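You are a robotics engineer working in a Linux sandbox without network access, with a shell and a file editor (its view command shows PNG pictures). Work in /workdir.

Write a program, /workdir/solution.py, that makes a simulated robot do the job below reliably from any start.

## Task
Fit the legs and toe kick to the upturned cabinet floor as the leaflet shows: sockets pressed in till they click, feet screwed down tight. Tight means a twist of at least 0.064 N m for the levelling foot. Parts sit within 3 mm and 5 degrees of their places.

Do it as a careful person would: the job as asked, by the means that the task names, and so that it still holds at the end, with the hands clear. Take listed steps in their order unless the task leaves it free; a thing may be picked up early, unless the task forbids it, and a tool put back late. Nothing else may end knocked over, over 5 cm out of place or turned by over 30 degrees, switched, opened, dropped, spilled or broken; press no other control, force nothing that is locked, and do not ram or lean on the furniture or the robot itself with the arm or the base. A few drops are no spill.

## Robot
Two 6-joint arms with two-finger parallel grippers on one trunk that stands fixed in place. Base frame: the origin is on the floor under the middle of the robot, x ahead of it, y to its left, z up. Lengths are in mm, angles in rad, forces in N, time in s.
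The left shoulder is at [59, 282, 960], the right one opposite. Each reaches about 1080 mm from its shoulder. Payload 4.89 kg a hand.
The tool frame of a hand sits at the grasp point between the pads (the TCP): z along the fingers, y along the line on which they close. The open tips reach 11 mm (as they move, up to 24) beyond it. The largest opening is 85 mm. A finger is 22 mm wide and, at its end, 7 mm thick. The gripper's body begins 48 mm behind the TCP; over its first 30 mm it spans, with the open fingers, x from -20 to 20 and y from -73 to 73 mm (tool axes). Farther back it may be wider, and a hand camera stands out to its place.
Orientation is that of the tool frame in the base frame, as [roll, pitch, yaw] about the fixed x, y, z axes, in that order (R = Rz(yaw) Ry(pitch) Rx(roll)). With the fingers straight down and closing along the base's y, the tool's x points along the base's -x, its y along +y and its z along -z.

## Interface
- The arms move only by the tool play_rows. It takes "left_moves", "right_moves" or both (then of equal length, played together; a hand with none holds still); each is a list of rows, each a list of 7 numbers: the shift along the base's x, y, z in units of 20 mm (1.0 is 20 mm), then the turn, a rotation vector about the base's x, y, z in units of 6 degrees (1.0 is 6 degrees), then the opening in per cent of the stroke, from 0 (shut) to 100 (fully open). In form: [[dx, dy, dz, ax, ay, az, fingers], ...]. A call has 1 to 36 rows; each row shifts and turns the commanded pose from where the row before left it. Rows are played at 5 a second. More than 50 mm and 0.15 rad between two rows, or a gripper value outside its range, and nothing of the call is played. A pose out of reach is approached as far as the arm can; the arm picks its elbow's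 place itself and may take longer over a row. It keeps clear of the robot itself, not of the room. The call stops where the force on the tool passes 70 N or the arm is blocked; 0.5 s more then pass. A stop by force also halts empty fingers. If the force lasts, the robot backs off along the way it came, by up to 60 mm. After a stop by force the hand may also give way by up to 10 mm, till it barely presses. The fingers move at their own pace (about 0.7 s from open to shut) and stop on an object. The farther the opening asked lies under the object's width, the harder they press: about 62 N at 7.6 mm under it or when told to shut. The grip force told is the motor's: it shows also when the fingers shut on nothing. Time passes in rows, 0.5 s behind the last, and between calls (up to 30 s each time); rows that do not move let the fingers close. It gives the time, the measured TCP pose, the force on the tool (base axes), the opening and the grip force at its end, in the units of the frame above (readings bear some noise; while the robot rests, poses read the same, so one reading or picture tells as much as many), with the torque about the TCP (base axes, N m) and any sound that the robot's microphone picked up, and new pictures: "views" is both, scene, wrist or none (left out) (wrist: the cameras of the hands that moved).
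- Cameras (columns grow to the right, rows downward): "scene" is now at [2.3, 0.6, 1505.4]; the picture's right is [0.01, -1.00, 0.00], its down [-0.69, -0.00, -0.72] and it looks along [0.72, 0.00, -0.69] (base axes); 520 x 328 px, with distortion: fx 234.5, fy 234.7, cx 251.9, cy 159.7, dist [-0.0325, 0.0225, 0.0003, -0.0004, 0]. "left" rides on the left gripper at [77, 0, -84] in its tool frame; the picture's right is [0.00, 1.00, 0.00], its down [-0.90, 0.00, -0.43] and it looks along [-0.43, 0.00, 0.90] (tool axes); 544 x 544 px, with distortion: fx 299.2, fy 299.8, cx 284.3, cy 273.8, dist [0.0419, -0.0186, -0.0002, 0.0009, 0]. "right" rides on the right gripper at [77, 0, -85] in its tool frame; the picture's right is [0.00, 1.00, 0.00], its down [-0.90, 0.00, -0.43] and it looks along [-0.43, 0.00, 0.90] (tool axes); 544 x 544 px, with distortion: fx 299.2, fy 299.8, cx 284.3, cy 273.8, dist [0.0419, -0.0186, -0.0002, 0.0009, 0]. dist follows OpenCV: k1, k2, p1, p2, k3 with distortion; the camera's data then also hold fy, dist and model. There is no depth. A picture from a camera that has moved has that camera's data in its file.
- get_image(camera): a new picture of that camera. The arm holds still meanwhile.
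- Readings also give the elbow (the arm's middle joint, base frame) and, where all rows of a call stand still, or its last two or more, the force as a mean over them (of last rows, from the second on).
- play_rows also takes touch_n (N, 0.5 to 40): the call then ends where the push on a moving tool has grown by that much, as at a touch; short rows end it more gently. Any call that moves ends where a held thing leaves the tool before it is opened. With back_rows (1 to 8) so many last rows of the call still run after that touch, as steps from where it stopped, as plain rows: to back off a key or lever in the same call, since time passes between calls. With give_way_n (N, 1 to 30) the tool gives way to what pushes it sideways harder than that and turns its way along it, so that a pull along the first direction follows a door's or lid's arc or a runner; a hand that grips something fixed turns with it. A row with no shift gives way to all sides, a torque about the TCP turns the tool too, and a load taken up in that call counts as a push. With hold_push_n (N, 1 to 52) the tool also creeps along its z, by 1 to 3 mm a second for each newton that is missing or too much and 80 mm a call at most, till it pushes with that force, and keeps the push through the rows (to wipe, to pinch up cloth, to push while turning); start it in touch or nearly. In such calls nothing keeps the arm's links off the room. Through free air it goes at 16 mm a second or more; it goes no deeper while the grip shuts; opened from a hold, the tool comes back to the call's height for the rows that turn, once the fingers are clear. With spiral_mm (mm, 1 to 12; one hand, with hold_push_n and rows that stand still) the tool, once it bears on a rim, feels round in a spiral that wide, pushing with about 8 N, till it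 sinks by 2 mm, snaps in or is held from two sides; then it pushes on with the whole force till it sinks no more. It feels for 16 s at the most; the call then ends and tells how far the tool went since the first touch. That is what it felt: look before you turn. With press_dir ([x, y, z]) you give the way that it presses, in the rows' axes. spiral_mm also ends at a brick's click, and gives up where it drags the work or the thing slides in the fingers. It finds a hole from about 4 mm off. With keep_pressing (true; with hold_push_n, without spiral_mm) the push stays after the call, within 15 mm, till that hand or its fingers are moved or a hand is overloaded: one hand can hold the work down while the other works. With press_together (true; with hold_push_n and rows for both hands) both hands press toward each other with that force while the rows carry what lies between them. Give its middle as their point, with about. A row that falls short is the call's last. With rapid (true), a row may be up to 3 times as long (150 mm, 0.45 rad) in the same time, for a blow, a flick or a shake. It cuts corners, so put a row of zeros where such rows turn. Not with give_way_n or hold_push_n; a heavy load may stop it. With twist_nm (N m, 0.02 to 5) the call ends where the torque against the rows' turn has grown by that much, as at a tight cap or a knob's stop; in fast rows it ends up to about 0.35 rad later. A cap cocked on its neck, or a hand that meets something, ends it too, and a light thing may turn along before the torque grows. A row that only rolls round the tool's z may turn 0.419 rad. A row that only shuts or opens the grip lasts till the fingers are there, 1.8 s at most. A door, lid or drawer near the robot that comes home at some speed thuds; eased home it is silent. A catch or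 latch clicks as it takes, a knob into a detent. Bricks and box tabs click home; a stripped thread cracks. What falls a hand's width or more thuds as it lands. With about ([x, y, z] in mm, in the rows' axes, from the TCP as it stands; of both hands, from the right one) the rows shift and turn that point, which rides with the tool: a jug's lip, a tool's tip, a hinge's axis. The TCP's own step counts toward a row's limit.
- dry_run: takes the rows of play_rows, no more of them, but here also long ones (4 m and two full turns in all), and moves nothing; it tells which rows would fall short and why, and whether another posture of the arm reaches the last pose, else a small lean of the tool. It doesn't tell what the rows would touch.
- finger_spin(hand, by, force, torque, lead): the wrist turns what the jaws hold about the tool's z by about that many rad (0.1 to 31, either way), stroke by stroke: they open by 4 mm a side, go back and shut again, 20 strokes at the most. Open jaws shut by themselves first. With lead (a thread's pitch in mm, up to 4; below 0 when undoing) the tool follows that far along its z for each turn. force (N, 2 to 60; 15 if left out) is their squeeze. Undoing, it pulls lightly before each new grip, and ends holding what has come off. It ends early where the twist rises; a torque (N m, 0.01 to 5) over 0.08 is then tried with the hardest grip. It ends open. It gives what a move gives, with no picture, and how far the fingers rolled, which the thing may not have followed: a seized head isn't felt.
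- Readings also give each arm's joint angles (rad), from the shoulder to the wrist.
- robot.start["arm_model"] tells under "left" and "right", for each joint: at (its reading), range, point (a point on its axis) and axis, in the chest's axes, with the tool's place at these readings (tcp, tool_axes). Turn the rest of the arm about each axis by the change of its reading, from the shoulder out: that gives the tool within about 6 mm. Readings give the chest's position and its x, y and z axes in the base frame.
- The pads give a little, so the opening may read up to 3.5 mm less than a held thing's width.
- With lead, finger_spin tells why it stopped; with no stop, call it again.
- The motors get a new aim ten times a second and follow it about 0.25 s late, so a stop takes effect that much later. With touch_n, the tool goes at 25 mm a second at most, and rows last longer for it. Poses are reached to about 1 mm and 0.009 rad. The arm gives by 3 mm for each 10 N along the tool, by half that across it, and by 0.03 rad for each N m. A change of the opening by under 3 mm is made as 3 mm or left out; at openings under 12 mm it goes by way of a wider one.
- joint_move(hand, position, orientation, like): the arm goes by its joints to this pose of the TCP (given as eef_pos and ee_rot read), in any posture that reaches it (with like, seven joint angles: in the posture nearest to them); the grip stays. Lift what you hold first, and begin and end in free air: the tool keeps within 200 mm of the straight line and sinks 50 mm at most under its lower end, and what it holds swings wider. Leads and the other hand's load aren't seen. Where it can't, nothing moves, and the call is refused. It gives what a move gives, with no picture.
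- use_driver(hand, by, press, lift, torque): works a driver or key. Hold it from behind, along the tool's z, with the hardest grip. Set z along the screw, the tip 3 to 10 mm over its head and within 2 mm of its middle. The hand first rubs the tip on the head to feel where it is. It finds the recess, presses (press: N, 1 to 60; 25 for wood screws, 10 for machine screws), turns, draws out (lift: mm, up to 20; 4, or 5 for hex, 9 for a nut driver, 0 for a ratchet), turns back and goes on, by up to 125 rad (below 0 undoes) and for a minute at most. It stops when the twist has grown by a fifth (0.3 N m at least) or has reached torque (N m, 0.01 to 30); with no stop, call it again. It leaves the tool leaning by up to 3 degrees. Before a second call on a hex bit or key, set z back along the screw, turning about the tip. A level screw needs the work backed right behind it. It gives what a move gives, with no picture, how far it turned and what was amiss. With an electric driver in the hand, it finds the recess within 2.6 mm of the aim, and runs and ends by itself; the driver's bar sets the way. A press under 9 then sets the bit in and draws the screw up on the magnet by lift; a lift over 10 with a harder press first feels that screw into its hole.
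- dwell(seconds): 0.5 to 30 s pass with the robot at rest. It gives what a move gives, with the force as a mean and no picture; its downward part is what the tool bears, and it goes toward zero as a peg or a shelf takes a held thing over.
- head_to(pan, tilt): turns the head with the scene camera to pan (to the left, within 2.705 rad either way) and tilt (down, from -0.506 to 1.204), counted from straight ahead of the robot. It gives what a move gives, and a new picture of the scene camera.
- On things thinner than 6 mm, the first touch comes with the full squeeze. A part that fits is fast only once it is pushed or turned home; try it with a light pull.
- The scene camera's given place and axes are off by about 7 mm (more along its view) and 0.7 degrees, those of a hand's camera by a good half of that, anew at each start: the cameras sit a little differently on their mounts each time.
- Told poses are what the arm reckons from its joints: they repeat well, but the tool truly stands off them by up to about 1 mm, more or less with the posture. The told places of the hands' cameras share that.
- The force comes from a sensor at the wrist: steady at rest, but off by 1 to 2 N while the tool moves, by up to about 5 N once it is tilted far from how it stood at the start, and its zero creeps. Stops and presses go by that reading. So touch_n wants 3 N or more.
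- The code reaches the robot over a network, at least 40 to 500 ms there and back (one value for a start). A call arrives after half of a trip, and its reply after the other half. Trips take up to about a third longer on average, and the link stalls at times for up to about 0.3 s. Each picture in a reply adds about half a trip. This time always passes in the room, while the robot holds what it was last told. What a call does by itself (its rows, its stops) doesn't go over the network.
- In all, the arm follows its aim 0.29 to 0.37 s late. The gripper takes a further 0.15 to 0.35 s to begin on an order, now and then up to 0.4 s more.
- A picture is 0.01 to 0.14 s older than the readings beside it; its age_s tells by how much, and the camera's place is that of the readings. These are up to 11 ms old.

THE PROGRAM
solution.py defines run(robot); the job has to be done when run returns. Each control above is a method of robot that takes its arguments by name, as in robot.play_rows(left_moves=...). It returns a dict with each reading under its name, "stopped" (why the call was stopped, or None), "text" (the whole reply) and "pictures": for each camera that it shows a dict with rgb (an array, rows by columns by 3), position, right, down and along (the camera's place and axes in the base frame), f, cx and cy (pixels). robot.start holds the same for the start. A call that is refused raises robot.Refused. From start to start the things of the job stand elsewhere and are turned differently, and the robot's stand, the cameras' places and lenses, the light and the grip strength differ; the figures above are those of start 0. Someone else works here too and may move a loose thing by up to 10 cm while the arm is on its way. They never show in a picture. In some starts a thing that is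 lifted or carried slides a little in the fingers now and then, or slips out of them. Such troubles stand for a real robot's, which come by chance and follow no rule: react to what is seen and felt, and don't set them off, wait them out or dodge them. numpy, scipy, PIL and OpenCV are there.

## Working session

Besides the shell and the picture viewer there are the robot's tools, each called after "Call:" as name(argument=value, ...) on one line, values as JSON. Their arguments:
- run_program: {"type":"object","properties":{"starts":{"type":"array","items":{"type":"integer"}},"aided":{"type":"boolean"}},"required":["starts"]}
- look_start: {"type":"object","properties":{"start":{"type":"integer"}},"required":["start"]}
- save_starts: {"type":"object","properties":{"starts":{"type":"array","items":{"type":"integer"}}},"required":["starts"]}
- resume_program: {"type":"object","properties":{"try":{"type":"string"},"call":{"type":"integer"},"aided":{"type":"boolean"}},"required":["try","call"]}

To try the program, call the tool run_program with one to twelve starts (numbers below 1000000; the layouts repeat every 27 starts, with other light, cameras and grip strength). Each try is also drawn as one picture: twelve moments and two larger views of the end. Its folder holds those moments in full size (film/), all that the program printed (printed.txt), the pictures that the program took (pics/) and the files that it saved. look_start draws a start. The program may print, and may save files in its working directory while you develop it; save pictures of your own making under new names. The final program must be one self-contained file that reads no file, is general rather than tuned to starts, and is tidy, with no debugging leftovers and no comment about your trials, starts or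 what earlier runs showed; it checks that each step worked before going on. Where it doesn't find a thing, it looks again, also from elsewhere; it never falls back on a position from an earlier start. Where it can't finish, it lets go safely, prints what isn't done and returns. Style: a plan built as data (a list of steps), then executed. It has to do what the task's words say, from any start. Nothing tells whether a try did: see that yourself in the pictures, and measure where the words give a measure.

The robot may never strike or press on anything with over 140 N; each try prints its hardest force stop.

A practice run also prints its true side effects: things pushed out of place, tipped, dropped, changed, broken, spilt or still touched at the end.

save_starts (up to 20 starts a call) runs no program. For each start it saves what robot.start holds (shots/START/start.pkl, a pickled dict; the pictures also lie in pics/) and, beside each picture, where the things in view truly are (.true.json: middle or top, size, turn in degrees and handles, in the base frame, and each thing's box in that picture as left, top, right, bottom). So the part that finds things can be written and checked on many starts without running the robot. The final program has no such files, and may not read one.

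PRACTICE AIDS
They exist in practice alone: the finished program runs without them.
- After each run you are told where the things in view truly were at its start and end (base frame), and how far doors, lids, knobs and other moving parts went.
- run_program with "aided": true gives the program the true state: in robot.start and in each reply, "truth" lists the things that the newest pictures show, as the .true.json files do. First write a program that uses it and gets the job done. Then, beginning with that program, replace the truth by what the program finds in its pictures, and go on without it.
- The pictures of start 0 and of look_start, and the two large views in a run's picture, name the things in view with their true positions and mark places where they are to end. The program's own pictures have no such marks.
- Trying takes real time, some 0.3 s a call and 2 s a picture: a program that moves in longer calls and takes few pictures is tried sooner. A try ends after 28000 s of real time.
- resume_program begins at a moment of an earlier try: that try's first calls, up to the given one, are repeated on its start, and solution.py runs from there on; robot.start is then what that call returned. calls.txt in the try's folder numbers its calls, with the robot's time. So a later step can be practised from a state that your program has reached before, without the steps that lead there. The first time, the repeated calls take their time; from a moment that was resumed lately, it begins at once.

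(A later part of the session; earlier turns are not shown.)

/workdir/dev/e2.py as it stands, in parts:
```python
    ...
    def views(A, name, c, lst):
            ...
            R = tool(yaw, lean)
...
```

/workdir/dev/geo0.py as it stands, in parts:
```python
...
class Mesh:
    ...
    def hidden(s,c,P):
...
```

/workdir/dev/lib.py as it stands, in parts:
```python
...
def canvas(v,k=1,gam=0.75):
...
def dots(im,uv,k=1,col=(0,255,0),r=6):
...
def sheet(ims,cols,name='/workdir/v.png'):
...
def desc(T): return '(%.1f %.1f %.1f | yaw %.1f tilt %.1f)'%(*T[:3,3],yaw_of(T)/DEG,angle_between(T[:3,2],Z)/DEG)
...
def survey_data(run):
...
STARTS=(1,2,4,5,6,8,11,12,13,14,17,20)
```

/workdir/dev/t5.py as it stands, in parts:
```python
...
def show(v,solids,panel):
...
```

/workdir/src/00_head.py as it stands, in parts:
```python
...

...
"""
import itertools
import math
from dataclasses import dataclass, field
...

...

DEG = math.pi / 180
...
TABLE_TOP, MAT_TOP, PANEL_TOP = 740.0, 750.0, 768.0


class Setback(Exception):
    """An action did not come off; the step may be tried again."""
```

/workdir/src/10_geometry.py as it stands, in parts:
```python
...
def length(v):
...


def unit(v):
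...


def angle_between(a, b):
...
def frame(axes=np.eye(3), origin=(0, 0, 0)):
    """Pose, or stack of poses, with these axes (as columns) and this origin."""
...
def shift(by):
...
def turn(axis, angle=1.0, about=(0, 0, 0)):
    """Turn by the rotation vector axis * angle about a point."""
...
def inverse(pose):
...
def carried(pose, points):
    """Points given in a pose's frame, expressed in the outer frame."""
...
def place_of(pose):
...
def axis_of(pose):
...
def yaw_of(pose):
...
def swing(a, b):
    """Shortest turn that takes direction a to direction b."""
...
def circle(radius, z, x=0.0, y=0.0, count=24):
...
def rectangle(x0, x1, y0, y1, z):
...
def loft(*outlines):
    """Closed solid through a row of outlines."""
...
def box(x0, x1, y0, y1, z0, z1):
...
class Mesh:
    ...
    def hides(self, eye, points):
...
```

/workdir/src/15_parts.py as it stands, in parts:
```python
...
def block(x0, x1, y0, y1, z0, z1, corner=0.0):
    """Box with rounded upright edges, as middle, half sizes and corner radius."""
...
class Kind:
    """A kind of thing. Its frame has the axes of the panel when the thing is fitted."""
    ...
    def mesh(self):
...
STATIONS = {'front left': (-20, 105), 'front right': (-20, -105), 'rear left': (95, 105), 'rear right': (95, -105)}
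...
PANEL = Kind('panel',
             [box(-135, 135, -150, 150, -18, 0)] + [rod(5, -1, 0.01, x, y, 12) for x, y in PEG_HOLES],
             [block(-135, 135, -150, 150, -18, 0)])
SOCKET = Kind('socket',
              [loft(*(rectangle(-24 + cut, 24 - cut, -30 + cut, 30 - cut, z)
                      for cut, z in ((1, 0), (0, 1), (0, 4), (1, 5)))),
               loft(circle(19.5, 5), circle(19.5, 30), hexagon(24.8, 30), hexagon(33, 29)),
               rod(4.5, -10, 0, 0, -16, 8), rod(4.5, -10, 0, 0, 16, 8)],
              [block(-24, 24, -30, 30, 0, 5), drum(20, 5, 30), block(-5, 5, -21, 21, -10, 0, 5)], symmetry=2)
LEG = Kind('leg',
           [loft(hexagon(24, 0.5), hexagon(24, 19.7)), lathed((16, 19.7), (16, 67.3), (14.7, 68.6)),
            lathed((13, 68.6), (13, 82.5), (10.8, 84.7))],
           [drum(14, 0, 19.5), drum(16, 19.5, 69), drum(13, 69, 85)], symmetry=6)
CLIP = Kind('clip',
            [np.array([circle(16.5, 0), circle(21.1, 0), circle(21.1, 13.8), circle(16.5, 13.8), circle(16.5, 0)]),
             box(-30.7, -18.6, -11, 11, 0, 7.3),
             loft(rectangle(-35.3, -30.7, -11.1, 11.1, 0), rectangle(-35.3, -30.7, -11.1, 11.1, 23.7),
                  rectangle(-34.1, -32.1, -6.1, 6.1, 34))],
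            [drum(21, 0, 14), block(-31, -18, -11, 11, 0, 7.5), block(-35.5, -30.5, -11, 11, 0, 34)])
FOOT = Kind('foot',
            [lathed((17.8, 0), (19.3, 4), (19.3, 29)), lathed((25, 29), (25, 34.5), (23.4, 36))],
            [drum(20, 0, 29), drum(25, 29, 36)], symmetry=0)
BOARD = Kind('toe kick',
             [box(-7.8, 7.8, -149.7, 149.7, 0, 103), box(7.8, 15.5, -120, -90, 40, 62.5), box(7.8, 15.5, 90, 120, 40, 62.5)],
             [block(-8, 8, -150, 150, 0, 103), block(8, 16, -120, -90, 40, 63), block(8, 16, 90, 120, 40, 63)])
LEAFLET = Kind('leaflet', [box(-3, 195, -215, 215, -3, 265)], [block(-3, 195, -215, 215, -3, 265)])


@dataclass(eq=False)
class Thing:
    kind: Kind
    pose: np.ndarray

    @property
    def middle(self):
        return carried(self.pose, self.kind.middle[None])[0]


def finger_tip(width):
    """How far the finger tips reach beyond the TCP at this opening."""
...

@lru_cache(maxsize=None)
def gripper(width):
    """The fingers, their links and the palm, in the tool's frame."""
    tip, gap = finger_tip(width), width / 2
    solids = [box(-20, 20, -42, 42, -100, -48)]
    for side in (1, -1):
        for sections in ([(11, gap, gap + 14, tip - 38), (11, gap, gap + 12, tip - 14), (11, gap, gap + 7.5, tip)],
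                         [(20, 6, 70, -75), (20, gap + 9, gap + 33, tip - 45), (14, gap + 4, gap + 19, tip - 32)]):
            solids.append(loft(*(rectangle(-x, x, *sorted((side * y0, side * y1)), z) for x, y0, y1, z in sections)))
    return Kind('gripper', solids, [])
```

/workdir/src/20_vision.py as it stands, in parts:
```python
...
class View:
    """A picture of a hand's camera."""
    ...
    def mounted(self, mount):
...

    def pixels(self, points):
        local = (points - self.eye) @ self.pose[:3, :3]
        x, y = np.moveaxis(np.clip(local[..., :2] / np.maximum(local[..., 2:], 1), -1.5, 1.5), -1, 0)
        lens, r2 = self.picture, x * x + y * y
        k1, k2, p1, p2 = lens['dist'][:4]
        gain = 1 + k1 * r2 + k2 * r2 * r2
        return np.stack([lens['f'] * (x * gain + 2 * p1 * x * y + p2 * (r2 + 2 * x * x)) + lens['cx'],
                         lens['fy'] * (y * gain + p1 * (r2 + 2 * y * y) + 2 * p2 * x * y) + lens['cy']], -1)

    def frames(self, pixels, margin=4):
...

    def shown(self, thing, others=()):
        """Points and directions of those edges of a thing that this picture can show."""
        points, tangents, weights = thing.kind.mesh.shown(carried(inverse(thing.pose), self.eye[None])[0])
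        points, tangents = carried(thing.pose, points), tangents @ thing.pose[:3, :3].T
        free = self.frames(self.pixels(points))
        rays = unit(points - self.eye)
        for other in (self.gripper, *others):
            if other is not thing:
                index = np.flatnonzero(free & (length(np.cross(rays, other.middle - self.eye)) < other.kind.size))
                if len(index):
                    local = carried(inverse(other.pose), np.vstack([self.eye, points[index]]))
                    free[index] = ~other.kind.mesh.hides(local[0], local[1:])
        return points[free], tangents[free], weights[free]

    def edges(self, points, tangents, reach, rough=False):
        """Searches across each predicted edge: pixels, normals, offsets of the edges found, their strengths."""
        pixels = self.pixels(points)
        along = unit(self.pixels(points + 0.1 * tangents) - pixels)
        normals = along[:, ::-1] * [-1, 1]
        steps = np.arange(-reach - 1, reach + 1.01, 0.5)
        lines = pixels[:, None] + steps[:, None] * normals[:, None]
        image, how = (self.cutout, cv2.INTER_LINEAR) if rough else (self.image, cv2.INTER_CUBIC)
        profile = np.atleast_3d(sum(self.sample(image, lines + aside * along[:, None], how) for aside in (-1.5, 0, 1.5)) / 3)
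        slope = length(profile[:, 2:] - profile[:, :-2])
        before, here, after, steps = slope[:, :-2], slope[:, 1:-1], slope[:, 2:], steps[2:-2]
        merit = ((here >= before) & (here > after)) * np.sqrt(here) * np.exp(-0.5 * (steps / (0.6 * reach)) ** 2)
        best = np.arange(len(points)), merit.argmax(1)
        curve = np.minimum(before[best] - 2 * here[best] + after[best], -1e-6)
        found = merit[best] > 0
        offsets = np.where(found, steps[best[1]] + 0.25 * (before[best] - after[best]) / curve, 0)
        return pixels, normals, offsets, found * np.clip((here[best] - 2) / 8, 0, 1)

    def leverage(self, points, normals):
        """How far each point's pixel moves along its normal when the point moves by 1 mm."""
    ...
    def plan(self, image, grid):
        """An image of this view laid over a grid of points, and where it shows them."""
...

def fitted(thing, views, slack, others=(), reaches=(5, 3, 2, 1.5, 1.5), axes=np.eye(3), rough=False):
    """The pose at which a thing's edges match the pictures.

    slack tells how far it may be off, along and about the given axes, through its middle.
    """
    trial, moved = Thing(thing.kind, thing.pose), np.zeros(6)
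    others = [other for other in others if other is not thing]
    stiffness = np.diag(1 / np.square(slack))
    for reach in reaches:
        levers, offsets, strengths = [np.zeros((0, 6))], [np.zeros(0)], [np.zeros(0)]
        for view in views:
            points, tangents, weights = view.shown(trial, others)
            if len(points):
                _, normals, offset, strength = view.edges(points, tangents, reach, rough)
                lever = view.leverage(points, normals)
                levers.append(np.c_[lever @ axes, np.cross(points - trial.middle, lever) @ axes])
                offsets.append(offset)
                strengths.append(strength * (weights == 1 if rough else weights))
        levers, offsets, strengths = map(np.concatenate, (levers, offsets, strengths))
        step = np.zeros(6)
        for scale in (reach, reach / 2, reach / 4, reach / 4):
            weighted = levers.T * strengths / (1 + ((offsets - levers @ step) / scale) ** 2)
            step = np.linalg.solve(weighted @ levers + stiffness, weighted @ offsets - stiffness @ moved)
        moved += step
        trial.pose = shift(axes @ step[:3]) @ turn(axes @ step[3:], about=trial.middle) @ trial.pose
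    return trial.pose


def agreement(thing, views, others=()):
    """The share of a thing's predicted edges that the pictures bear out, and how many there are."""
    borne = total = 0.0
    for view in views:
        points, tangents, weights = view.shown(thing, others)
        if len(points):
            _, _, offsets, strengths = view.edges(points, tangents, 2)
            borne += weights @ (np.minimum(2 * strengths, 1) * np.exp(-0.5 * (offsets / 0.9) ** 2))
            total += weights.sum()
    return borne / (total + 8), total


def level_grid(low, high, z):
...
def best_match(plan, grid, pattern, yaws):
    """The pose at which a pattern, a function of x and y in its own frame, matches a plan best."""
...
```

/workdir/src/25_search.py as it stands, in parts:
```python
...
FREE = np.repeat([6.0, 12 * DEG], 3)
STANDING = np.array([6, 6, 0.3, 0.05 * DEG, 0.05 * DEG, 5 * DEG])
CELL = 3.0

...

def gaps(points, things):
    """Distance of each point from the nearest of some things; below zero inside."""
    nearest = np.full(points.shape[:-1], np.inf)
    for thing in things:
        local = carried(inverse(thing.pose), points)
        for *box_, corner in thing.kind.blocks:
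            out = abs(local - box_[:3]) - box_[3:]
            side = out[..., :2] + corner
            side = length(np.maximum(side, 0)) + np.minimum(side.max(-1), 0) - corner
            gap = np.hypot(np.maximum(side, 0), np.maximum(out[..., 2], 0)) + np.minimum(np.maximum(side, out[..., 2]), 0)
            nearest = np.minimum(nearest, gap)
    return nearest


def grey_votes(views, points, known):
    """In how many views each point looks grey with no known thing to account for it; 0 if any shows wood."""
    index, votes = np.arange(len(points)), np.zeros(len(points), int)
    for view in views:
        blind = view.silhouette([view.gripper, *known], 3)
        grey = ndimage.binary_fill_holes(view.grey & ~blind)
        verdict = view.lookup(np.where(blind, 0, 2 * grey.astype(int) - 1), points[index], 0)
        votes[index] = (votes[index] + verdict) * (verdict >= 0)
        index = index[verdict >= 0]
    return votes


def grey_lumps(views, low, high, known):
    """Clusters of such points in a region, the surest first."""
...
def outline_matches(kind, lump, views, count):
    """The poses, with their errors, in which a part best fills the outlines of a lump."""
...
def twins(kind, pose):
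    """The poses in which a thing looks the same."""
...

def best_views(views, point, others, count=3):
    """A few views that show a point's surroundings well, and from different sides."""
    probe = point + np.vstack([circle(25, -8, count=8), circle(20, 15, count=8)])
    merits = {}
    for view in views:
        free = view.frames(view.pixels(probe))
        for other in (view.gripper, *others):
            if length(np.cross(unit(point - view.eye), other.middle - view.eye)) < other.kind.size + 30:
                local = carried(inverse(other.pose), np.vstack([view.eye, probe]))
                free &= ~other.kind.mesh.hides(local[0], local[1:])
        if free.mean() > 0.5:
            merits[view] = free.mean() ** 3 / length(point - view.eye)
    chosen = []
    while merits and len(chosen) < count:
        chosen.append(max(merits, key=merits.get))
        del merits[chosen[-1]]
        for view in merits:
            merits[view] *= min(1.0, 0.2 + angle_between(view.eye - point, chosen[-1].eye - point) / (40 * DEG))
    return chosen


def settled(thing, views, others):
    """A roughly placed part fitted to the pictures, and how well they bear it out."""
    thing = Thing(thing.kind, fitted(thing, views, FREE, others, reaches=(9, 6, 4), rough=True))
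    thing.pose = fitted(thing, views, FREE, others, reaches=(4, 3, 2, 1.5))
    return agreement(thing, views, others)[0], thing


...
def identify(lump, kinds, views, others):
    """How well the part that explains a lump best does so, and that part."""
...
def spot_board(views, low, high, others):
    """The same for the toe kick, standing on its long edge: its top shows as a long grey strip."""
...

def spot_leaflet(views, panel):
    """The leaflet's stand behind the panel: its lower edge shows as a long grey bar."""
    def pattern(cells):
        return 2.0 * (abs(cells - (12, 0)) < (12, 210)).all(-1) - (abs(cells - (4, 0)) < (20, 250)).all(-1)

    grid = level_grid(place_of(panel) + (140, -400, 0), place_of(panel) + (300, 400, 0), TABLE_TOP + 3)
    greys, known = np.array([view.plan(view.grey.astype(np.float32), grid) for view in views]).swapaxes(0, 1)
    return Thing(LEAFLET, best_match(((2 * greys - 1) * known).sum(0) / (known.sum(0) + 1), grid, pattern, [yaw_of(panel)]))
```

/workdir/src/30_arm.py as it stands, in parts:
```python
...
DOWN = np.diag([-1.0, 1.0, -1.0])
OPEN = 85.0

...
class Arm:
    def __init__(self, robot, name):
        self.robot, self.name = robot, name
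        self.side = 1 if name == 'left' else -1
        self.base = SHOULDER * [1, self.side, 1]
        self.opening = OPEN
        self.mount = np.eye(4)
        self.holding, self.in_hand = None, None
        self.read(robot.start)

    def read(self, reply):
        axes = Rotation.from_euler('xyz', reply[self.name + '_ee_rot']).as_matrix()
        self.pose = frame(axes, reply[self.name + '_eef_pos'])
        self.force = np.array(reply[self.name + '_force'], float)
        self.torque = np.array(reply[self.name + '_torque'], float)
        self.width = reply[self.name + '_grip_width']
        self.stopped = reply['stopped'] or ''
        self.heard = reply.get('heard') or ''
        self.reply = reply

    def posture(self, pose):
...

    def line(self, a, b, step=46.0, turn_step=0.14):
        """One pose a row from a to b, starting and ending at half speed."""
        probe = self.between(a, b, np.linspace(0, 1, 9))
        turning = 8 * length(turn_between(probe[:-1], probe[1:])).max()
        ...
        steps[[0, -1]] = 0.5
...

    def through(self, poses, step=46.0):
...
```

```bash
cd /workdir; cat > dev/t8.py <<'EOF'
exec(open('/workdir/dev/lib.py').read())
for st in STARTS:
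    D,T=survey_data(f'010_start{st}')
    print(st,desc(inverse(D['left'][1])@spot_leaflet(D['left'][0]+D['right'][0],D['left'][1]).pose))
EOF
python dev/t8.py
```

```text
1 (196.0 -0.3 -25.0 | yaw -0.0 tilt 0.0)
2 (196.0 -17.7 -25.0 | yaw -0.0 tilt 0.0)
4 (194.0 0.5 -25.0 | yaw -0.0 tilt 0.0)
5 (196.0 -0.1 -25.0 | yaw -0.0 tilt 0.0)
6 (196.0 -0.1 -25.0 | yaw 0.0 tilt 0.0)
8 (196.1 17.3 -25.0 | yaw -0.0 tilt 0.0)
11 (196.0 1.6 -25.0 | yaw -0.0 tilt 0.0)
12 (194.0 2.4 -25.0 | yaw 0.0 tilt 0.0)
13 (196.0 2.2 -25.0 | yaw 0.0 tilt 0.0)
14 (195.9 -48.4 -25.0 | yaw 0.0 tilt 0.0)
17 (196.0 -0.5 -25.0 | yaw 0.0 tilt 0.0)
20 (198.1 15.3 -25.0 | yaw 0.0 tilt 0.0)
```

```bash
cd /workdir; cat > dev/t9.py <<'EOF'
exec(open('/workdir/dev/lib.py').read())
ims=[]
D,T=survey_data('010_start4')
lf=spot_leaflet(D['left'][0]+D['right'][0],D['left'][1])
for side,i in (('left',2),('left',4),('right',1),('right',7)):
    v=D[side][0][i]; im=canvas(v)
    for lean,col in ((10,(255,0,0)),(20,(0,255,0)),(30,(0,0,255))):
        for y in (-210,210):
            t=np.linspace(0,297,30); P=np.c_[t*np.sin(lean*DEG),0*t+y,t*np.cos(lean*DEG)-3]
            dots(im,v.pixels(carried(lf.pose,P)),1,col,10)
    ims.append(np.ascontiguousarray(im[::-1,::-1]))
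sheet(ims,4)
EOF
python dev/t9.py
```

```text
(no output)
```

View /workdir/v.png

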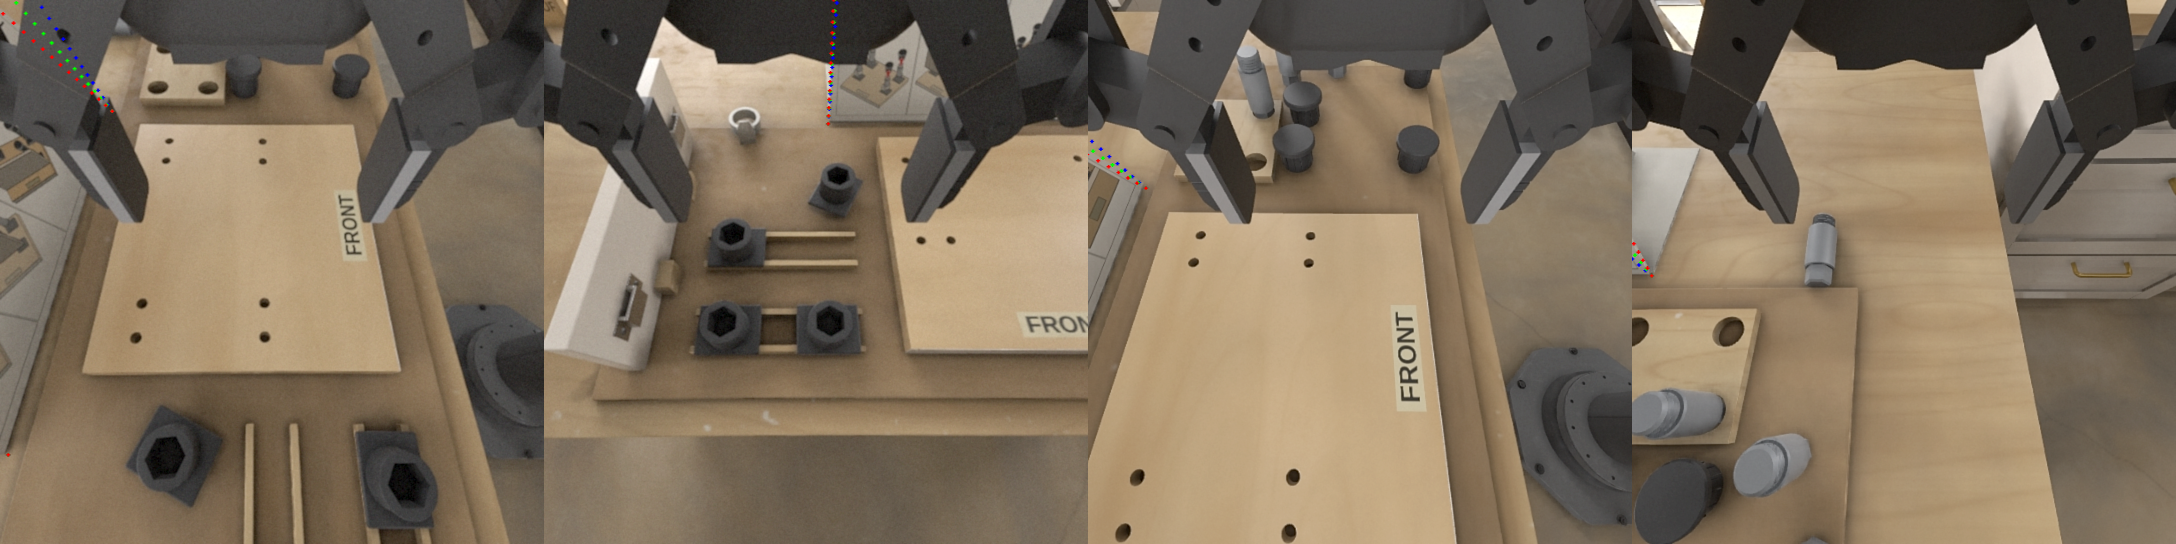

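```bash
cd /workdir; python - <<'EOF'
p='src/15_parts.py'; s=open(p).read()
s=s.replace("LEAFLET = Kind('leaflet', [box(-3, 195, -215, 215, -3, 265)], [block(-3, 195, -215, 215, -3, 265)])\n",
"""LEAFLET = Kind('leaflet',
               [loft(rectangle(-4, 200, -216, 216, -3), rectangle(-4, 200, -216, 216, 3), rectangle(70, 140, -216, 216, 275))],
               [block(x, 200, -216, 216, z, z + 70) for x, z in ((-4, -3), (16, 67), (36, 137), (56, 207))])
RESTS = ([(x - 3, x + 3, 193, 352, -18, -8) for x in (-132, -98, -42, -8)] + [(35, 150, -345, -205, -18, -6)]
         + [(x - 15, x + 15, y, y + 11, -18, 4) for x in (-60, 60) for y in (385, 414)])
TABLE = Kind('table',
             [box(*rest) for rest in RESTS],
             [block(*rest) for rest in RESTS] + [block(-175, 175, -440, 440, -28, -18), block(-300, 600, -700, 700, -128, -28)])
""")
s=s.replace("""    kind: Kind
    pose: np.ndarray

""","""    kind: Kind
    pose: np.ndarray
    merit: float = 1.0      # how well the pictures bear it out

""")
s=s.rstrip()+'''


@lru_cache(maxsize=None)
def hand_balls(width):
    """Balls (x, y, z, radius) that cover the hand, its camera and its cable plug, in the tool's frame."""
    tip, gap = finger_tip(width), width / 2
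    half = [(x, gap + y, tip - back, 2) for x in (-9, 0, 9)
            for y, back in ((2, 2), (5.5, 2), (2, 10), (9, 10), (2, 20), (11, 20), (2, 32))]
    half += [(x, y, z, radius) for x in (-7, 7)
             for y, z, radius in ((gap + 13, tip - 32, 8), (gap + 22, tip - 46, 13), (gap / 2 + 40, tip / 2 - 58, 15),
                                  (55, -72, 17), (26, -66, 21))]
    half += [(72, 8, -99, 24), (88, 8, -99, 24), (-40, 8, -92, 22), (-40, 8, -108, 22)]
    middle = [(0, 0, -68, 22), (0, 0, -118, 45), (0, 0, -155, 45), (0, 0, -195, 48)]
    return np.vstack([half, np.multiply(half, (1, -1, 1, 1)), middle])
'''
open(p,'w').write(s)

p='src/20_vision.py'; s=open(p).read()
s=s.replace('''    def pixels(self, points):''','''    def imagined(self, tool):
        """The same camera with the tool at another pose."""
        view = copy.copy(self)
        view.told = tool @ inverse(self.gripper.pose) @ self.told
        view.gripper = Thing(gripper(round(self.arm.width)), tool)
        return view.mounted(self.arm.mount)

    def pixels(self, points):''',1)
a=s.index('    def shown(self, thing'); b=s.index('    def edges(')
s=s[:a]+'''    def shows(self, points, others):
        """Which points lie in the picture and behind none of some things."""
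        free, rays = self.frames(self.pixels(points)), unit(points - self.eye)
        for other in (self.gripper, *others):
            index = np.flatnonzero(free & (length(np.cross(rays, other.middle - self.eye)) < other.kind.size))
            if len(index):
                local = carried(inverse(other.pose), np.vstack([self.eye, points[index]]))
                free[index] = ~other.kind.mesh.hides(local[0], local[1:])
        return free

    def shown(self, thing, others=()):
        """Points, directions and weights of those edges of a thing that this picture can show."""
        points, tangents, weights = thing.kind.mesh.shown(carried(inverse(thing.pose), self.eye[None])[0])
        points, tangents = carried(thing.pose, points), tangents @ thing.pose[:3, :3].T
        free = self.shows(points, [other for other in others if other is not thing])
        return points[free], tangents[free], weights[free]

    def sight(self, point, others):
        """How well this view shows the surroundings of a point; 0 if they are mostly hidden."""
        share = self.shows(point + np.vstack([circle(25, -8, count=10), circle(20, 15, count=6)]), others).mean()
        return (share > 0.5) * share ** 3 * 200 / length(point - self.eye)

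'''+s[b:]
a=s.index('def fitted('); b=s.index('def agreement(')
s=s[:a]+'''def fitted(thing, views, slack, others=(), reaches=(5, 3, 2, 1.5, 1.5), axes=np.eye(3), rough=False, riders=()):
    """The pose at which the edges of a thing, and of the riders fixed to it, match the pictures.

    slack tells how far it may be off, along and about the given axes, through its middle.
    """
    group = [Thing(member.kind, member.pose) for member in (thing, *riders)]
    others = [other for other in others if other not in (thing, *riders)] + group
    stiffness, moved = np.diag(1 / np.square(slack)), np.zeros(6)
    for reach in reaches:
        middle = group[0].middle
        levers, offsets, strengths = [np.zeros((0, 6))], [np.zeros(0)], [np.zeros(0)]
        for view, member in itertools.product(views, group):
            points, tangents, weights = view.shown(member, others)
            if len(points):
                _, normals, offset, strength = view.edges(points, tangents, reach, rough)
                lever = view.leverage(points, normals)
                levers.append(np.c_[lever @ axes, np.cross(points - middle, lever) @ axes])
                offsets.append(offset)
                strengths.append(strength * (weights == 1 if rough else weights))
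        levers, offsets, strengths = map(np.concatenate, (levers, offsets, strengths))
        step = np.zeros(6)
        for scale in (reach, reach / 2, reach / 4, reach / 4):
            weighted = levers.T * strengths / (1 + ((offsets - levers @ step) / scale) ** 2)
            step = np.linalg.solve(weighted @ levers + stiffness, weighted @ offsets - stiffness @ moved)
        moved += step
        for member in group:
            member.pose = shift(axes @ step[:3]) @ turn(axes @ step[3:], about=middle) @ member.pose
    return group[0].pose


'''+s[b:]
open(p,'w').write(s)

p='src/00_head.py'; s=open(p).read()
s=s.replace("import itertools\n","import copy\nimport itertools\n")
open(p,'w').write(s)

p='src/25_search.py'; s=open(p).read()
a=s.index('def gaps('); b=s.index('def grey_votes(')
s=s[:a]+s[b:]
a=s.index('def best_views('); b=s.index('    chosen = []')
s=s[:a]+'''def best_views(views, point, others, count=3):
    """A few views that show a point's surroundings well, and from different sides."""
    merits = {view: merit for view in views if (merit := view.sight(point, others))}
'''+s[b:]
a=s.index('def settled(')
b=s.index('def spot_leaflet(')
s=s[:a]+'''def settled(kind, pose, views, others, slack=FREE, axes=np.eye(3), rough=(9, 6, 4)):
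    """A roughly placed thing fitted to the pictures: first by its outline against the wood, then by all its edges."""
    thing = Thing(kind, pose)
    thing.pose = fitted(thing, views, slack, others, rough, axes, rough=True)
    thing.pose = fitted(thing, views, slack, others, (4, 3, 2, 1.5), axes)
    thing.merit = agreement(thing, views, others)[0]
    return thing


def likeliest(things):
    """The best of some fits; where the pictures leave it open, a part stands on its base."""
    return max(things, key=lambda thing: thing.merit + 0.06 * (thing.pose[2, 2] > 0.99))


def polished(thing, views, others):
    """A part fitted anew, also from the poses that are easily mistaken for its own."""
    kind, pose = thing.kind, thing.pose
    upright = shift(thing.middle) @ swing(axis_of(pose), Z) @ shift(-thing.middle) @ pose
    best = likeliest(settled(kind, guess, views, others) for guess in (pose, pose @ turn(X, math.pi, kind.middle), upright))
    spins = {SOCKET: (90,), LEG: (20, 40), CLIP: (-30, 30)}.get(kind, ())
    return likeliest([best, *(settled(kind, best.pose @ turn(Z, spin * DEG), views, others) for spin in spins)])


def identify(lump, kinds, views, others):
    """The part that explains a lump best, if the views show it at all."""
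    views = best_views(views, lump.mean(0), others, 4)
    if len(views) < 2:
        return None
    matches = [(error, kind, pose) for kind in kinds for error, pose in outline_matches(kind, lump, views, 6)]
    matches.sort(key=lambda match: match[0])
    return polished(likeliest(settled(kind, pose, views, others) for _, kind, pose in matches[:12]), views, others)


def spot_board(views, low, high, others):
    """The toe kick, standing on its long edge: its top shows as a long grey strip."""
    def pattern(cells):
        return 1.5 * (abs(cells) < (8, 150)).all(-1) - 0.5 * (abs(cells) < (20, 165)).all(-1)

    grid = level_grid(low, high, MAT_TOP + 101)
    seen = np.minimum(grey_votes(views, grid.reshape(-1, 3), others), 2).reshape(grid.shape[:2])
    foot = shift(-101 * Z) @ best_match(seen, grid, pattern, np.arange(0, 180, 2) * DEG)
    guesses = [fitted(Thing(BOARD, foot @ turn(Z, facing)), views, STANDING, others, (10, 8, 5, 3)) for facing in (0, math.pi)]
    return likeliest(settled(BOARD, guess, views, others, rough=()) for guess in guesses)


'''+s[b:]
open(p,'w').write(s)

p='src/30_arm.py'; s=open(p).read()
s=s.replace("""        self.mount = np.eye(4)
        self.holding, self.in_hand = None, None
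""","""        self.mount = np.eye(4)      # how the camera truly sits, against its told place
        self.wood = 0.0             # the warmth of wood in its pictures
        self.view = None            # its newest picture
        self.held = None            # the part in the hand, in the tool's frame
""")
s=s.replace("""        self.reply = reply
""","""        if self.name in (reply.get('pictures') or {}):
            self.view = View(reply['pictures'][self.name], self)

    def load(self, tool=None):
        \"\"\"The part in the hand as it stands in the room.\"\"\"
        return Thing(self.held.kind, (self.pose if tool is None else tool) @ self.held.pose)

    def gripping(self):
        return self.width > self.opening + 3
""")
open(p,'w').write(s)
EOF
cat > src/40_plan.py <<'EOF'
# ---------------------------------------------------------------- grips

PLAY = 12.0         # how much wider than a part the fingers open
SQUEEZE = 9.0       # how far under its width they are told to close
STANDOFF = 70.0     # how far back along the fingers the hand stands before and after a grip


@dataclass
class Hold:
    """Two opposite faces by which a part can be gripped, in the part's frame."""
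    width: float
    point: tuple            # midway between the faces
    depth: float            # how far the finger tips pass that point
    floor: float            # the tips stay above this
    azimuths: range         # of the closing line, in degrees from y
    leans: range            # of the fingers about that line, in degrees from straight down
    cost: float = 0.0

    def tool(self, azimuth, lean):
        x, y, z = self.point
        z = max(z, self.floor + self.depth * math.cos(lean) + 11 * abs(math.sin(lean)))
        return shift([x, y, z]) @ turn(Z, azimuth) @ turn(Y, lean) @ frame(DOWN) @ shift((self.depth - finger_tip(self.width)) * Z)


ALL_ROUND, ENDWAYS, SIDEWAYS = range(0, 360, 20), range(90, 360, 180), range(0, 360, 180)
FROM_ABOVE, FROM_BELOW = range(-120, 121, 10), range(120, 241, 10)
HOLDS = {
    SOCKET: [Hold(36, (0, 0, 17), 10, 7.5, range(0, 360, 60), FROM_ABOVE),
             Hold(41.6, (0, 0, 17), 10, 7.5, range(30, 360, 60), FROM_ABOVE, 0.8),
             Hold(48, (0, 0, 2.5), 8, -99, ENDWAYS, FROM_BELOW), Hold(60, (0, 0, 2.5), 8, -99, SIDEWAYS, FROM_BELOW)],
    LEG: [Hold(32, (0, 0, 46), 8, 25, ALL_ROUND, range(-140, 141, 10))],
    CLIP: [Hold(42, (0, 0, 7), 5, 2.8, range(0, 360, 15), FROM_ABOVE),
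           Hold(42, (0, 0, 7), 5, -99, range(0, 360, 15), FROM_BELOW),
           Hold(56.4, (-7.1, 0, 7), 5, 2.8, ENDWAYS, FROM_ABOVE, 1.0),
           Hold(22.2, (-33, 0, 15), 6, 4, SIDEWAYS, FROM_ABOVE, 1.5)],
    FOOT: [Hold(49.5, (0, 0, 32), 10, 8, ALL_ROUND, FROM_ABOVE), Hold(38, (0, 0, 13), 8, -99, ALL_ROUND, FROM_BELOW)],
    BOARD: [Hold(15.6, (0, 0, 80), 17, 0, ENDWAYS, range(-40, 41, 10))],
}
TILTS_AT_REST = {SOCKET: (0, 98), LEG: (0, 90), CLIP: (0, -90), FOOT: (0, 77), BOARD: (0,)}
ROUND_GRIPPED = (LEG, FOOT)


def gaps(points, radii, things, most=30.0):
    """Distance of each ball from the nearest of some things, up to a most; below zero where they meet."""
    shape, radii = points.shape[:-1], np.broadcast_to(radii, points.shape[:-1]).ravel()
    points, nearest = points.reshape(-1, 3), np.full(radii.shape, most)
    for thing in things:
        local, blocks = carried(inverse(thing.pose), points), np.array(thing.kind.blocks)
        low, high = (blocks[:, :3] - blocks[:, 3:6]).min(0), (blocks[:, :3] + blocks[:, 3:6]).max(0)
        index = np.flatnonzero(np.maximum(low - local, local - high).max(1, initial=-np.inf) < radii + most)
        for *shape_, corner in blocks if len(index) else ():
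            out = abs(local[index] - shape_[:3]) - shape_[3:]
            side = out[:, :2] + corner
            side = np.hypot(*np.maximum(side, 0).T) + np.minimum(np.maximum(*side.T), 0) - corner
            gap = np.hypot(np.maximum(side, 0), np.maximum(out[:, 2], 0)) + np.minimum(np.maximum(side, out[:, 2]), 0)
            nearest[index] = np.minimum(nearest[index], gap - radii[index])
    return nearest.reshape(shape)


def clearance(arm, tools, width, things, held=None):
    """How near the hand, the wrist and a held part come to some things at each tool pose."""
    balls, joints = hand_balls(round(min(width, OPEN))), arm.posture(tools).joints
    if held:
        balls = np.vstack([balls, np.pad(carried(held.pose, held.kind.cloud), ((0, 0), (0, 1)))])
    points = np.concatenate([carried(tools, balls[:, :3]), joints], -2)
    return gaps(points, np.r_[balls[:, 3], np.full(joints.shape[-2], 60)], things).min(-1)


def backed(tool, by=STANDOFF):
    return tool @ shift(-by * Z)


@lru_cache(maxsize=None)
def grips_of(kind):
    """Tool poses in a part's frame, widths and costs of all the ways to grip it."""
    found = []
    for hold in HOLDS[kind]:
        tools = np.array([hold.tool(azimuth * DEG, lean * DEG) for azimuth in hold.azimuths for lean in hold.leans])
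        room = np.inf
        for extra, back in ((5, 0), (PLAY, 0), (PLAY, 12), (PLAY, 25)):
            balls = hand_balls(round(hold.width + extra))
            room = np.minimum(room, gaps(carried(backed(tools, back), balls[:, :3]), balls[:, 3], [Thing(kind, np.eye(4))]).min(1))
        found += [(tool, hold.width, hold.cost) for tool in tools[room > 0]]
    return tuple(map(np.array, zip(*found)))


def gripping_frame(part):
    """A part's pose; for one that is round to the fingers and lies tilted, spun so that its y is level."""
    if part.kind in ROUND_GRIPPED and abs(part.pose[2, 2]) < 0.995:
        return part.pose @ turn(Z, math.atan2(part.pose[2, 1], part.pose[2, 0]))
    return part.pose


def stance(arm, tools, widths, things, rise=35.0):
    """The cost of gripping or letting go at each tool pose, with room to come in and to lift; inf if there is none."""
    posture, lean = arm.posture(tools), angle_between(axis_of(tools), -Z)
    cost = ((lean / (30 * DEG)) ** 2 + 15 / np.maximum(posture.spare, 1)
            + 0.6 * (posture.roll / (150 * DEG)) ** 2 + 0.3 * (posture.bend / (40 * DEG)) ** 2)
    possible = (posture.possible() & (lean < 64 * DEG)
                & arm.posture(shift(rise * Z) @ tools).possible() & arm.posture(backed(tools)).possible())
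    cost[~possible] = np.inf
    for width, (extra, back) in itertools.product(np.unique(widths), ((PLAY, 0), (0, 0), (PLAY, 20), (PLAY, 45), (PLAY, STANDOFF))):
        index = np.isfinite(cost) & (widths == width)
        room = clearance(arm, backed(tools[index], back), width + extra, things)
        cost[index] += np.where(room > 1, 1.5 / np.maximum(room, 1), np.inf)
    return cost


# ---------------------------------------------------------------- what is where

@dataclass(frozen=True)
class Seat:
    """Where and how a kind of part goes in, over its station on the panel."""
    height: float           # of the part's origin when it is in
    entry: float            # how much higher it starts to go in
    rim: float              # height of the opening that takes it
    support: Kind = None    # the part that has this opening


SEATS = {SOCKET: Seat(0, 17, 0), LEG: Seat(10.5, 27, 30, SOCKET), CLIP: Seat(30, 73, 95, LEG),
         FOOT: Seat(89, 15, 95, LEG), BOARD: Seat(0, 84, 64)}
PLACES = {**STATIONS, 'front': (-64, 0)}
SPARE_SPOTS = [(-90, 0), (-95, 80), (-95, -80), (30, 0)]
FOOT_SCREWED, PITCH = 80.0, 3.0


class Bench:
    """The things on the table. A part that is in a hand is not among them."""

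    def __init__(self):
        self.panel = None
        self.fixtures = []
        self.loose = []
        self.fitted = {}        # (kind, place): thing
        self.unexplained = []   # points where something lies that was not recognised

    def things(self, *but):
        return [thing for thing in (self.panel, *self.fixtures, *self.loose, *self.fitted.values()) if thing and thing not in but]

    def greys(self):
        return [thing for thing in self.things() if thing.kind not in (PANEL, TABLE)]

    def local(self, pose):
        return inverse(self.panel.pose) @ pose

    def on_panel(self, part):
        return (abs(self.local(shift(part.middle))[:2, 3]) < (150, 165)).all()

    def move_panel(self, pose):
        move = pose @ inverse(self.panel.pose)
        for thing in (self.panel, *self.fitted.values()):
            thing.pose = move @ thing.pose

    def track(self, views, others=()):
        """Follows the panel, which is loose on its mat, and what is fitted to it."""
        self.move_panel(shift([*self.panel.pose[:2, 3], PANEL_TOP]) @ turn(Z, yaw_of(self.panel.pose)))
        sockets = [thing for thing in self.fitted.values() if thing.kind is SOCKET]
        self.move_panel(fitted(self.panel, views, [4, 4, 0.5, 0.1 * DEG, 0.1 * DEG, 2 * DEG], [*self.things(), *others],
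                               (10, 7, 4, 2.5, 1.5), riders=sockets))

    def take_stock(self, views, low, high):
        """Brings the loose parts up to date with some pictures, and looks for more in a region."""
        for part in list(self.loose):
            if seen := best_views(views, part.middle, self.things(part)):
                again = settled(part.kind, part.pose, seen, self.things(part), rough=())
                if again.merit < SURE or length(again.middle - part.middle) > 8:
                    self.loose.remove(part)
        if not any(thing.kind is BOARD for thing in self.things()):
            board = spot_board(views, low, high, self.greys())
            self.loose += [board] * int(board.merit > SURE)
        for lump in grey_lumps(views, [*low[:2], TABLE_TOP + 3], [*high[:2], TABLE_TOP + 120], self.greys()):
            lump = lump[grey_votes(views, lump, self.greys()) >= 2]
            if len(lump) > 250 and lump[:, 2].min() < PANEL_TOP + 25:
                part = identify(lump, (SOCKET, LEG, CLIP, FOOT), views, self.things())
                if part and part.merit > SURE:
                    self.loose.append(part)
                else:
                    self.unexplained.append(lump.mean(0))

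    def rests(self, kind, but=None):
        """Poses in the panel's frame in which a part can be put down there for the time being."""
        others = [thing for thing in self.things(but) if thing.kind not in (PANEL, TABLE)]
        spots = np.c_[SPARE_SPOTS, np.full(len(SPARE_SPOTS), 15)]
        spot = spots[gaps(carried(self.panel.pose, spots), 0, others, 70.0).argmax()]
        poses = []
        for tilt, yaw in itertools.product(TILTS_AT_REST[kind], range(0, 360, 30)):
            pose = turn(Z, yaw * DEG) @ turn(Y, tilt * DEG) @ shift(-kind.middle)
            pose = shift([*spot[:2], -carried(pose, kind.corners)[:, 2].min()]) @ pose
            if gaps(carried(self.panel.pose @ pose, kind.cloud), 0, others).min() > 8:
                poses.append(pose)
        return np.reshape(poses, (-1, 4, 4))


def seat_of(kind, place):
    return shift([*PLACES[place], SEATS[kind].height])


# ---------------------------------------------------------------- planning

REGRIP_COST = 3.0
MARGIN = 18.0


@dataclass
class Transfer:
    """One carry of a part: to its seat, or to a rest from which it can be gripped better."""
    cost: float
    arm: Arm
    part: Thing
    tool: np.ndarray
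    width: float
    rest: np.ndarray = None


def plan_transfer(arms, bench, parts, seat):
    """The first carry on the cheapest way to bring one of some parts to a seat."""
    kind = parts[0].kind
    grips, widths, grip_costs = grips_of(kind)
    others = bench.things(*parts) if len(parts) == 1 else bench.things()

    def costs(arm, poses, things, **options):
        return stance(arm, poses[..., None, :, :] @ grips, widths, things, **options)

    def first_carry(onward, rests=None):
        transfers = []
        for (arm, part), start in starts.items():
            totals = start + onward[arm]
            rest, grip = np.unravel_index(totals.argmin(), totals.shape)
            transfers.append(Transfer(totals.min(), arm, part, gripping_frame(part) @ grips[grip], widths[grip],
                                      None if rests is None else rests[rest]))
        return min(transfers, key=lambda transfer: transfer.cost)

    starts = {(arm, part): costs(arm, gripping_frame(part), bench.things(part)) + grip_costs + 6 * max(0.65 - part.merit, 0)
              for arm in arms for part in parts}
    goals = twins(kind, bench.panel.pose @ seat)[:, None] @ turn(Z, np.array([-25, 0, 25] if kind is LEG else [0]) * DEG)
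    ends = {arm: costs(arm, goals, others, rise=SEATS[kind].entry).mean(1).min(0, keepdims=True) for arm in arms}
    direct, rests = first_carry(ends), bench.rests(kind, parts[0])
    if direct.cost < REGRIP_COST + 3 or not len(rests):
        return direct
    stops = {arm: costs(arm, bench.panel.pose @ rests, others) for arm in arms}
    onward = ends
    for _ in range(3):
        remaining = np.min([(stops[arm] + grip_costs + onward[arm]).min(1) for arm in arms], 0)
        by_rest = {arm: stops[arm] + REGRIP_COST + remaining[:, None] for arm in arms}
        onward = {arm: np.minimum(ends[arm], by_rest[arm].min(0)) for arm in arms}
    return min(direct, first_carry(by_rest, rests), key=lambda transfer: transfer.cost)


def route(arm, goal, width, bench):
    """The shortest of some ways to a pose that keeps clear of everything."""
    def over(pose, level, back):
        return shift(max(level - pose[2, 3], 0) * Z + back * unit((arm.base - place_of(pose)) * [1, 1, 0])) @ pose

    things, ends = bench.things(), np.array([arm.pose, goal])
    needed = min(MARGIN, clearance(arm, ends, width, things, arm.held).min() - 1.5)
    line = np.linspace(*place_of(ends)[:, :2], 12)
    tops = [carried(part.pose, part.kind.corners)[:, 2].max() for part in bench.loose
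            if part.kind is not BOARD and length(line - part.middle[:2]).min() < 150]
    below = carried(arm.held.pose, arm.held.kind.corners) if arm.held else np.array([24 * Z])
    cruise = max(tops, default=0) + 12 + (ends[:, 2, 3] - carried(ends, below)[..., 2].min(1)).max()
    ways = [[goal]] if length(line[0] - line[-1]) < 110 or cruise < ends[:, 2, 3].min() else []
    ways += [[over(arm.pose, level, first), over(goal, level, second), goal]
             for level in np.arange(max(cruise, ends[:, 2, 3].min()), 1100, 25)
             for first, second in ((0, 0), (0, 60), (60, 0), (60, 60), (140, 140))]
    for stops in ways:
        probe = arm.through(stops, step=14)
        if arm.posture(probe).possible(spare=4).all() and clearance(arm, probe, width, things, arm.held).min() > needed:
            return arm.through(stops)
    raise Setback(f'the {arm.name} hand has no clear way')


def vantage(arm, tool, point, bench, but=None):
    """A pose near a tool pose from which the camera sees a point past the fingers and what they hold."""
    offsets = np.array(list(itertools.product((-60, -30, 0, 30, 60), (-60, -30, 0, 30, 60), (15, 45, 80))))
    poses, things = shift(offsets) @ tool, bench.things(but)
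    usable = arm.posture(poses).possible() & (clearance(arm, poses, arm.width, bench.things(), arm.held) > 12)
    if not usable.any():
        raise Setback(f'the {arm.name} hand has no room to look')
    merits = []
    for pose, offset in zip(poses[usable], offsets[usable]):
        view = arm.view.imagined(pose)
        steepness = unit(view.eye - point)[2]
        merits.append(view.sight(point, things + ([arm.load(pose)] if arm.held else [])) * steepness - length(offset) / 2000)
    return poses[usable][np.argmax(merits)]


def plan_strokes(arms, foot, things):
    """The arm, the grip and the range of angles about a foot's axis with which it is screwed down soonest."""
    hold, angles = HOLDS[FOOT][0], np.arange(0, 720, 5) * DEG
    plans = []
    for arm, lean in itertools.product(arms, np.arange(-35, 36, 5) * DEG):
        grip = hold.tool(0, lean)
        tools = shift(place_of(foot.pose)) @ turn(Z, angles) @ grip
        free = arm.posture(tools).possible(spare=15) & (clearance(arm, tools, hold.width + PLAY + 4, things) > 6)
        step = ROLL_STEP if lean == 0 else TURN_STEP
        for run, in ndimage.find_objects(ndimage.label(free)[0]):
            span = min(np.ptp(angles[run]), 5.6)
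            if span > 0.5:
                plans.append((0.4 / step + 3 / span + 2 * abs(lean), arm, grip, angles[run].mean(), span, step))
    if not plans:
        raise Setback('no hand has room to turn the foot')
    return min(plans, key=lambda plan: plan[0])[1:]


EOF
sed -i 's/^OPEN = 85.0$/OPEN = 85.0\nTURN_STEP, ROLL_STEP = 0.14, 0.4     # the most that a row turns the tool, and rolls it about its own axis/; s/turn_step=0.14)/turn_step=TURN_STEP)/' src/30_arm.py
sed -i 's/^CELL = 3.0$/CELL = 3.0\nSURE = 0.52     # the share of its edges that a thing has to show/' src/25_search.py; tail -c 300 src/30_arm.py | cat -A | tail -4; tail -c 200 src/25_search.py | cat -A | tail -3;  tail -c 200 src/15_parts.py | cat -A | tail -3
```

```text
    def parking(self):$
        return frame(DOWN, [440, self.side * 600, 1010])$
$
$
lan(view.grey.astype(np.float32), grid) for view in views]).swapaxes(0, 1)$
    return Thing(LEAFLET, best_match(((2 * greys - 1) * known).sum(0) / (known.sum(0) + 1), grid, pattern, [yaw_of(panel)]))$
24), (-40, 8, -92, 22), (-40, 8, -108, 22)]$
    middle = [(0, 0, -68, 22), (0, 0, -118, 45), (0, 0, -155, 45), (0, 0, -195, 48)]$
    return np.vstack([half, np.multiply(half, (1, -1, 1, 1)), middle])$
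```

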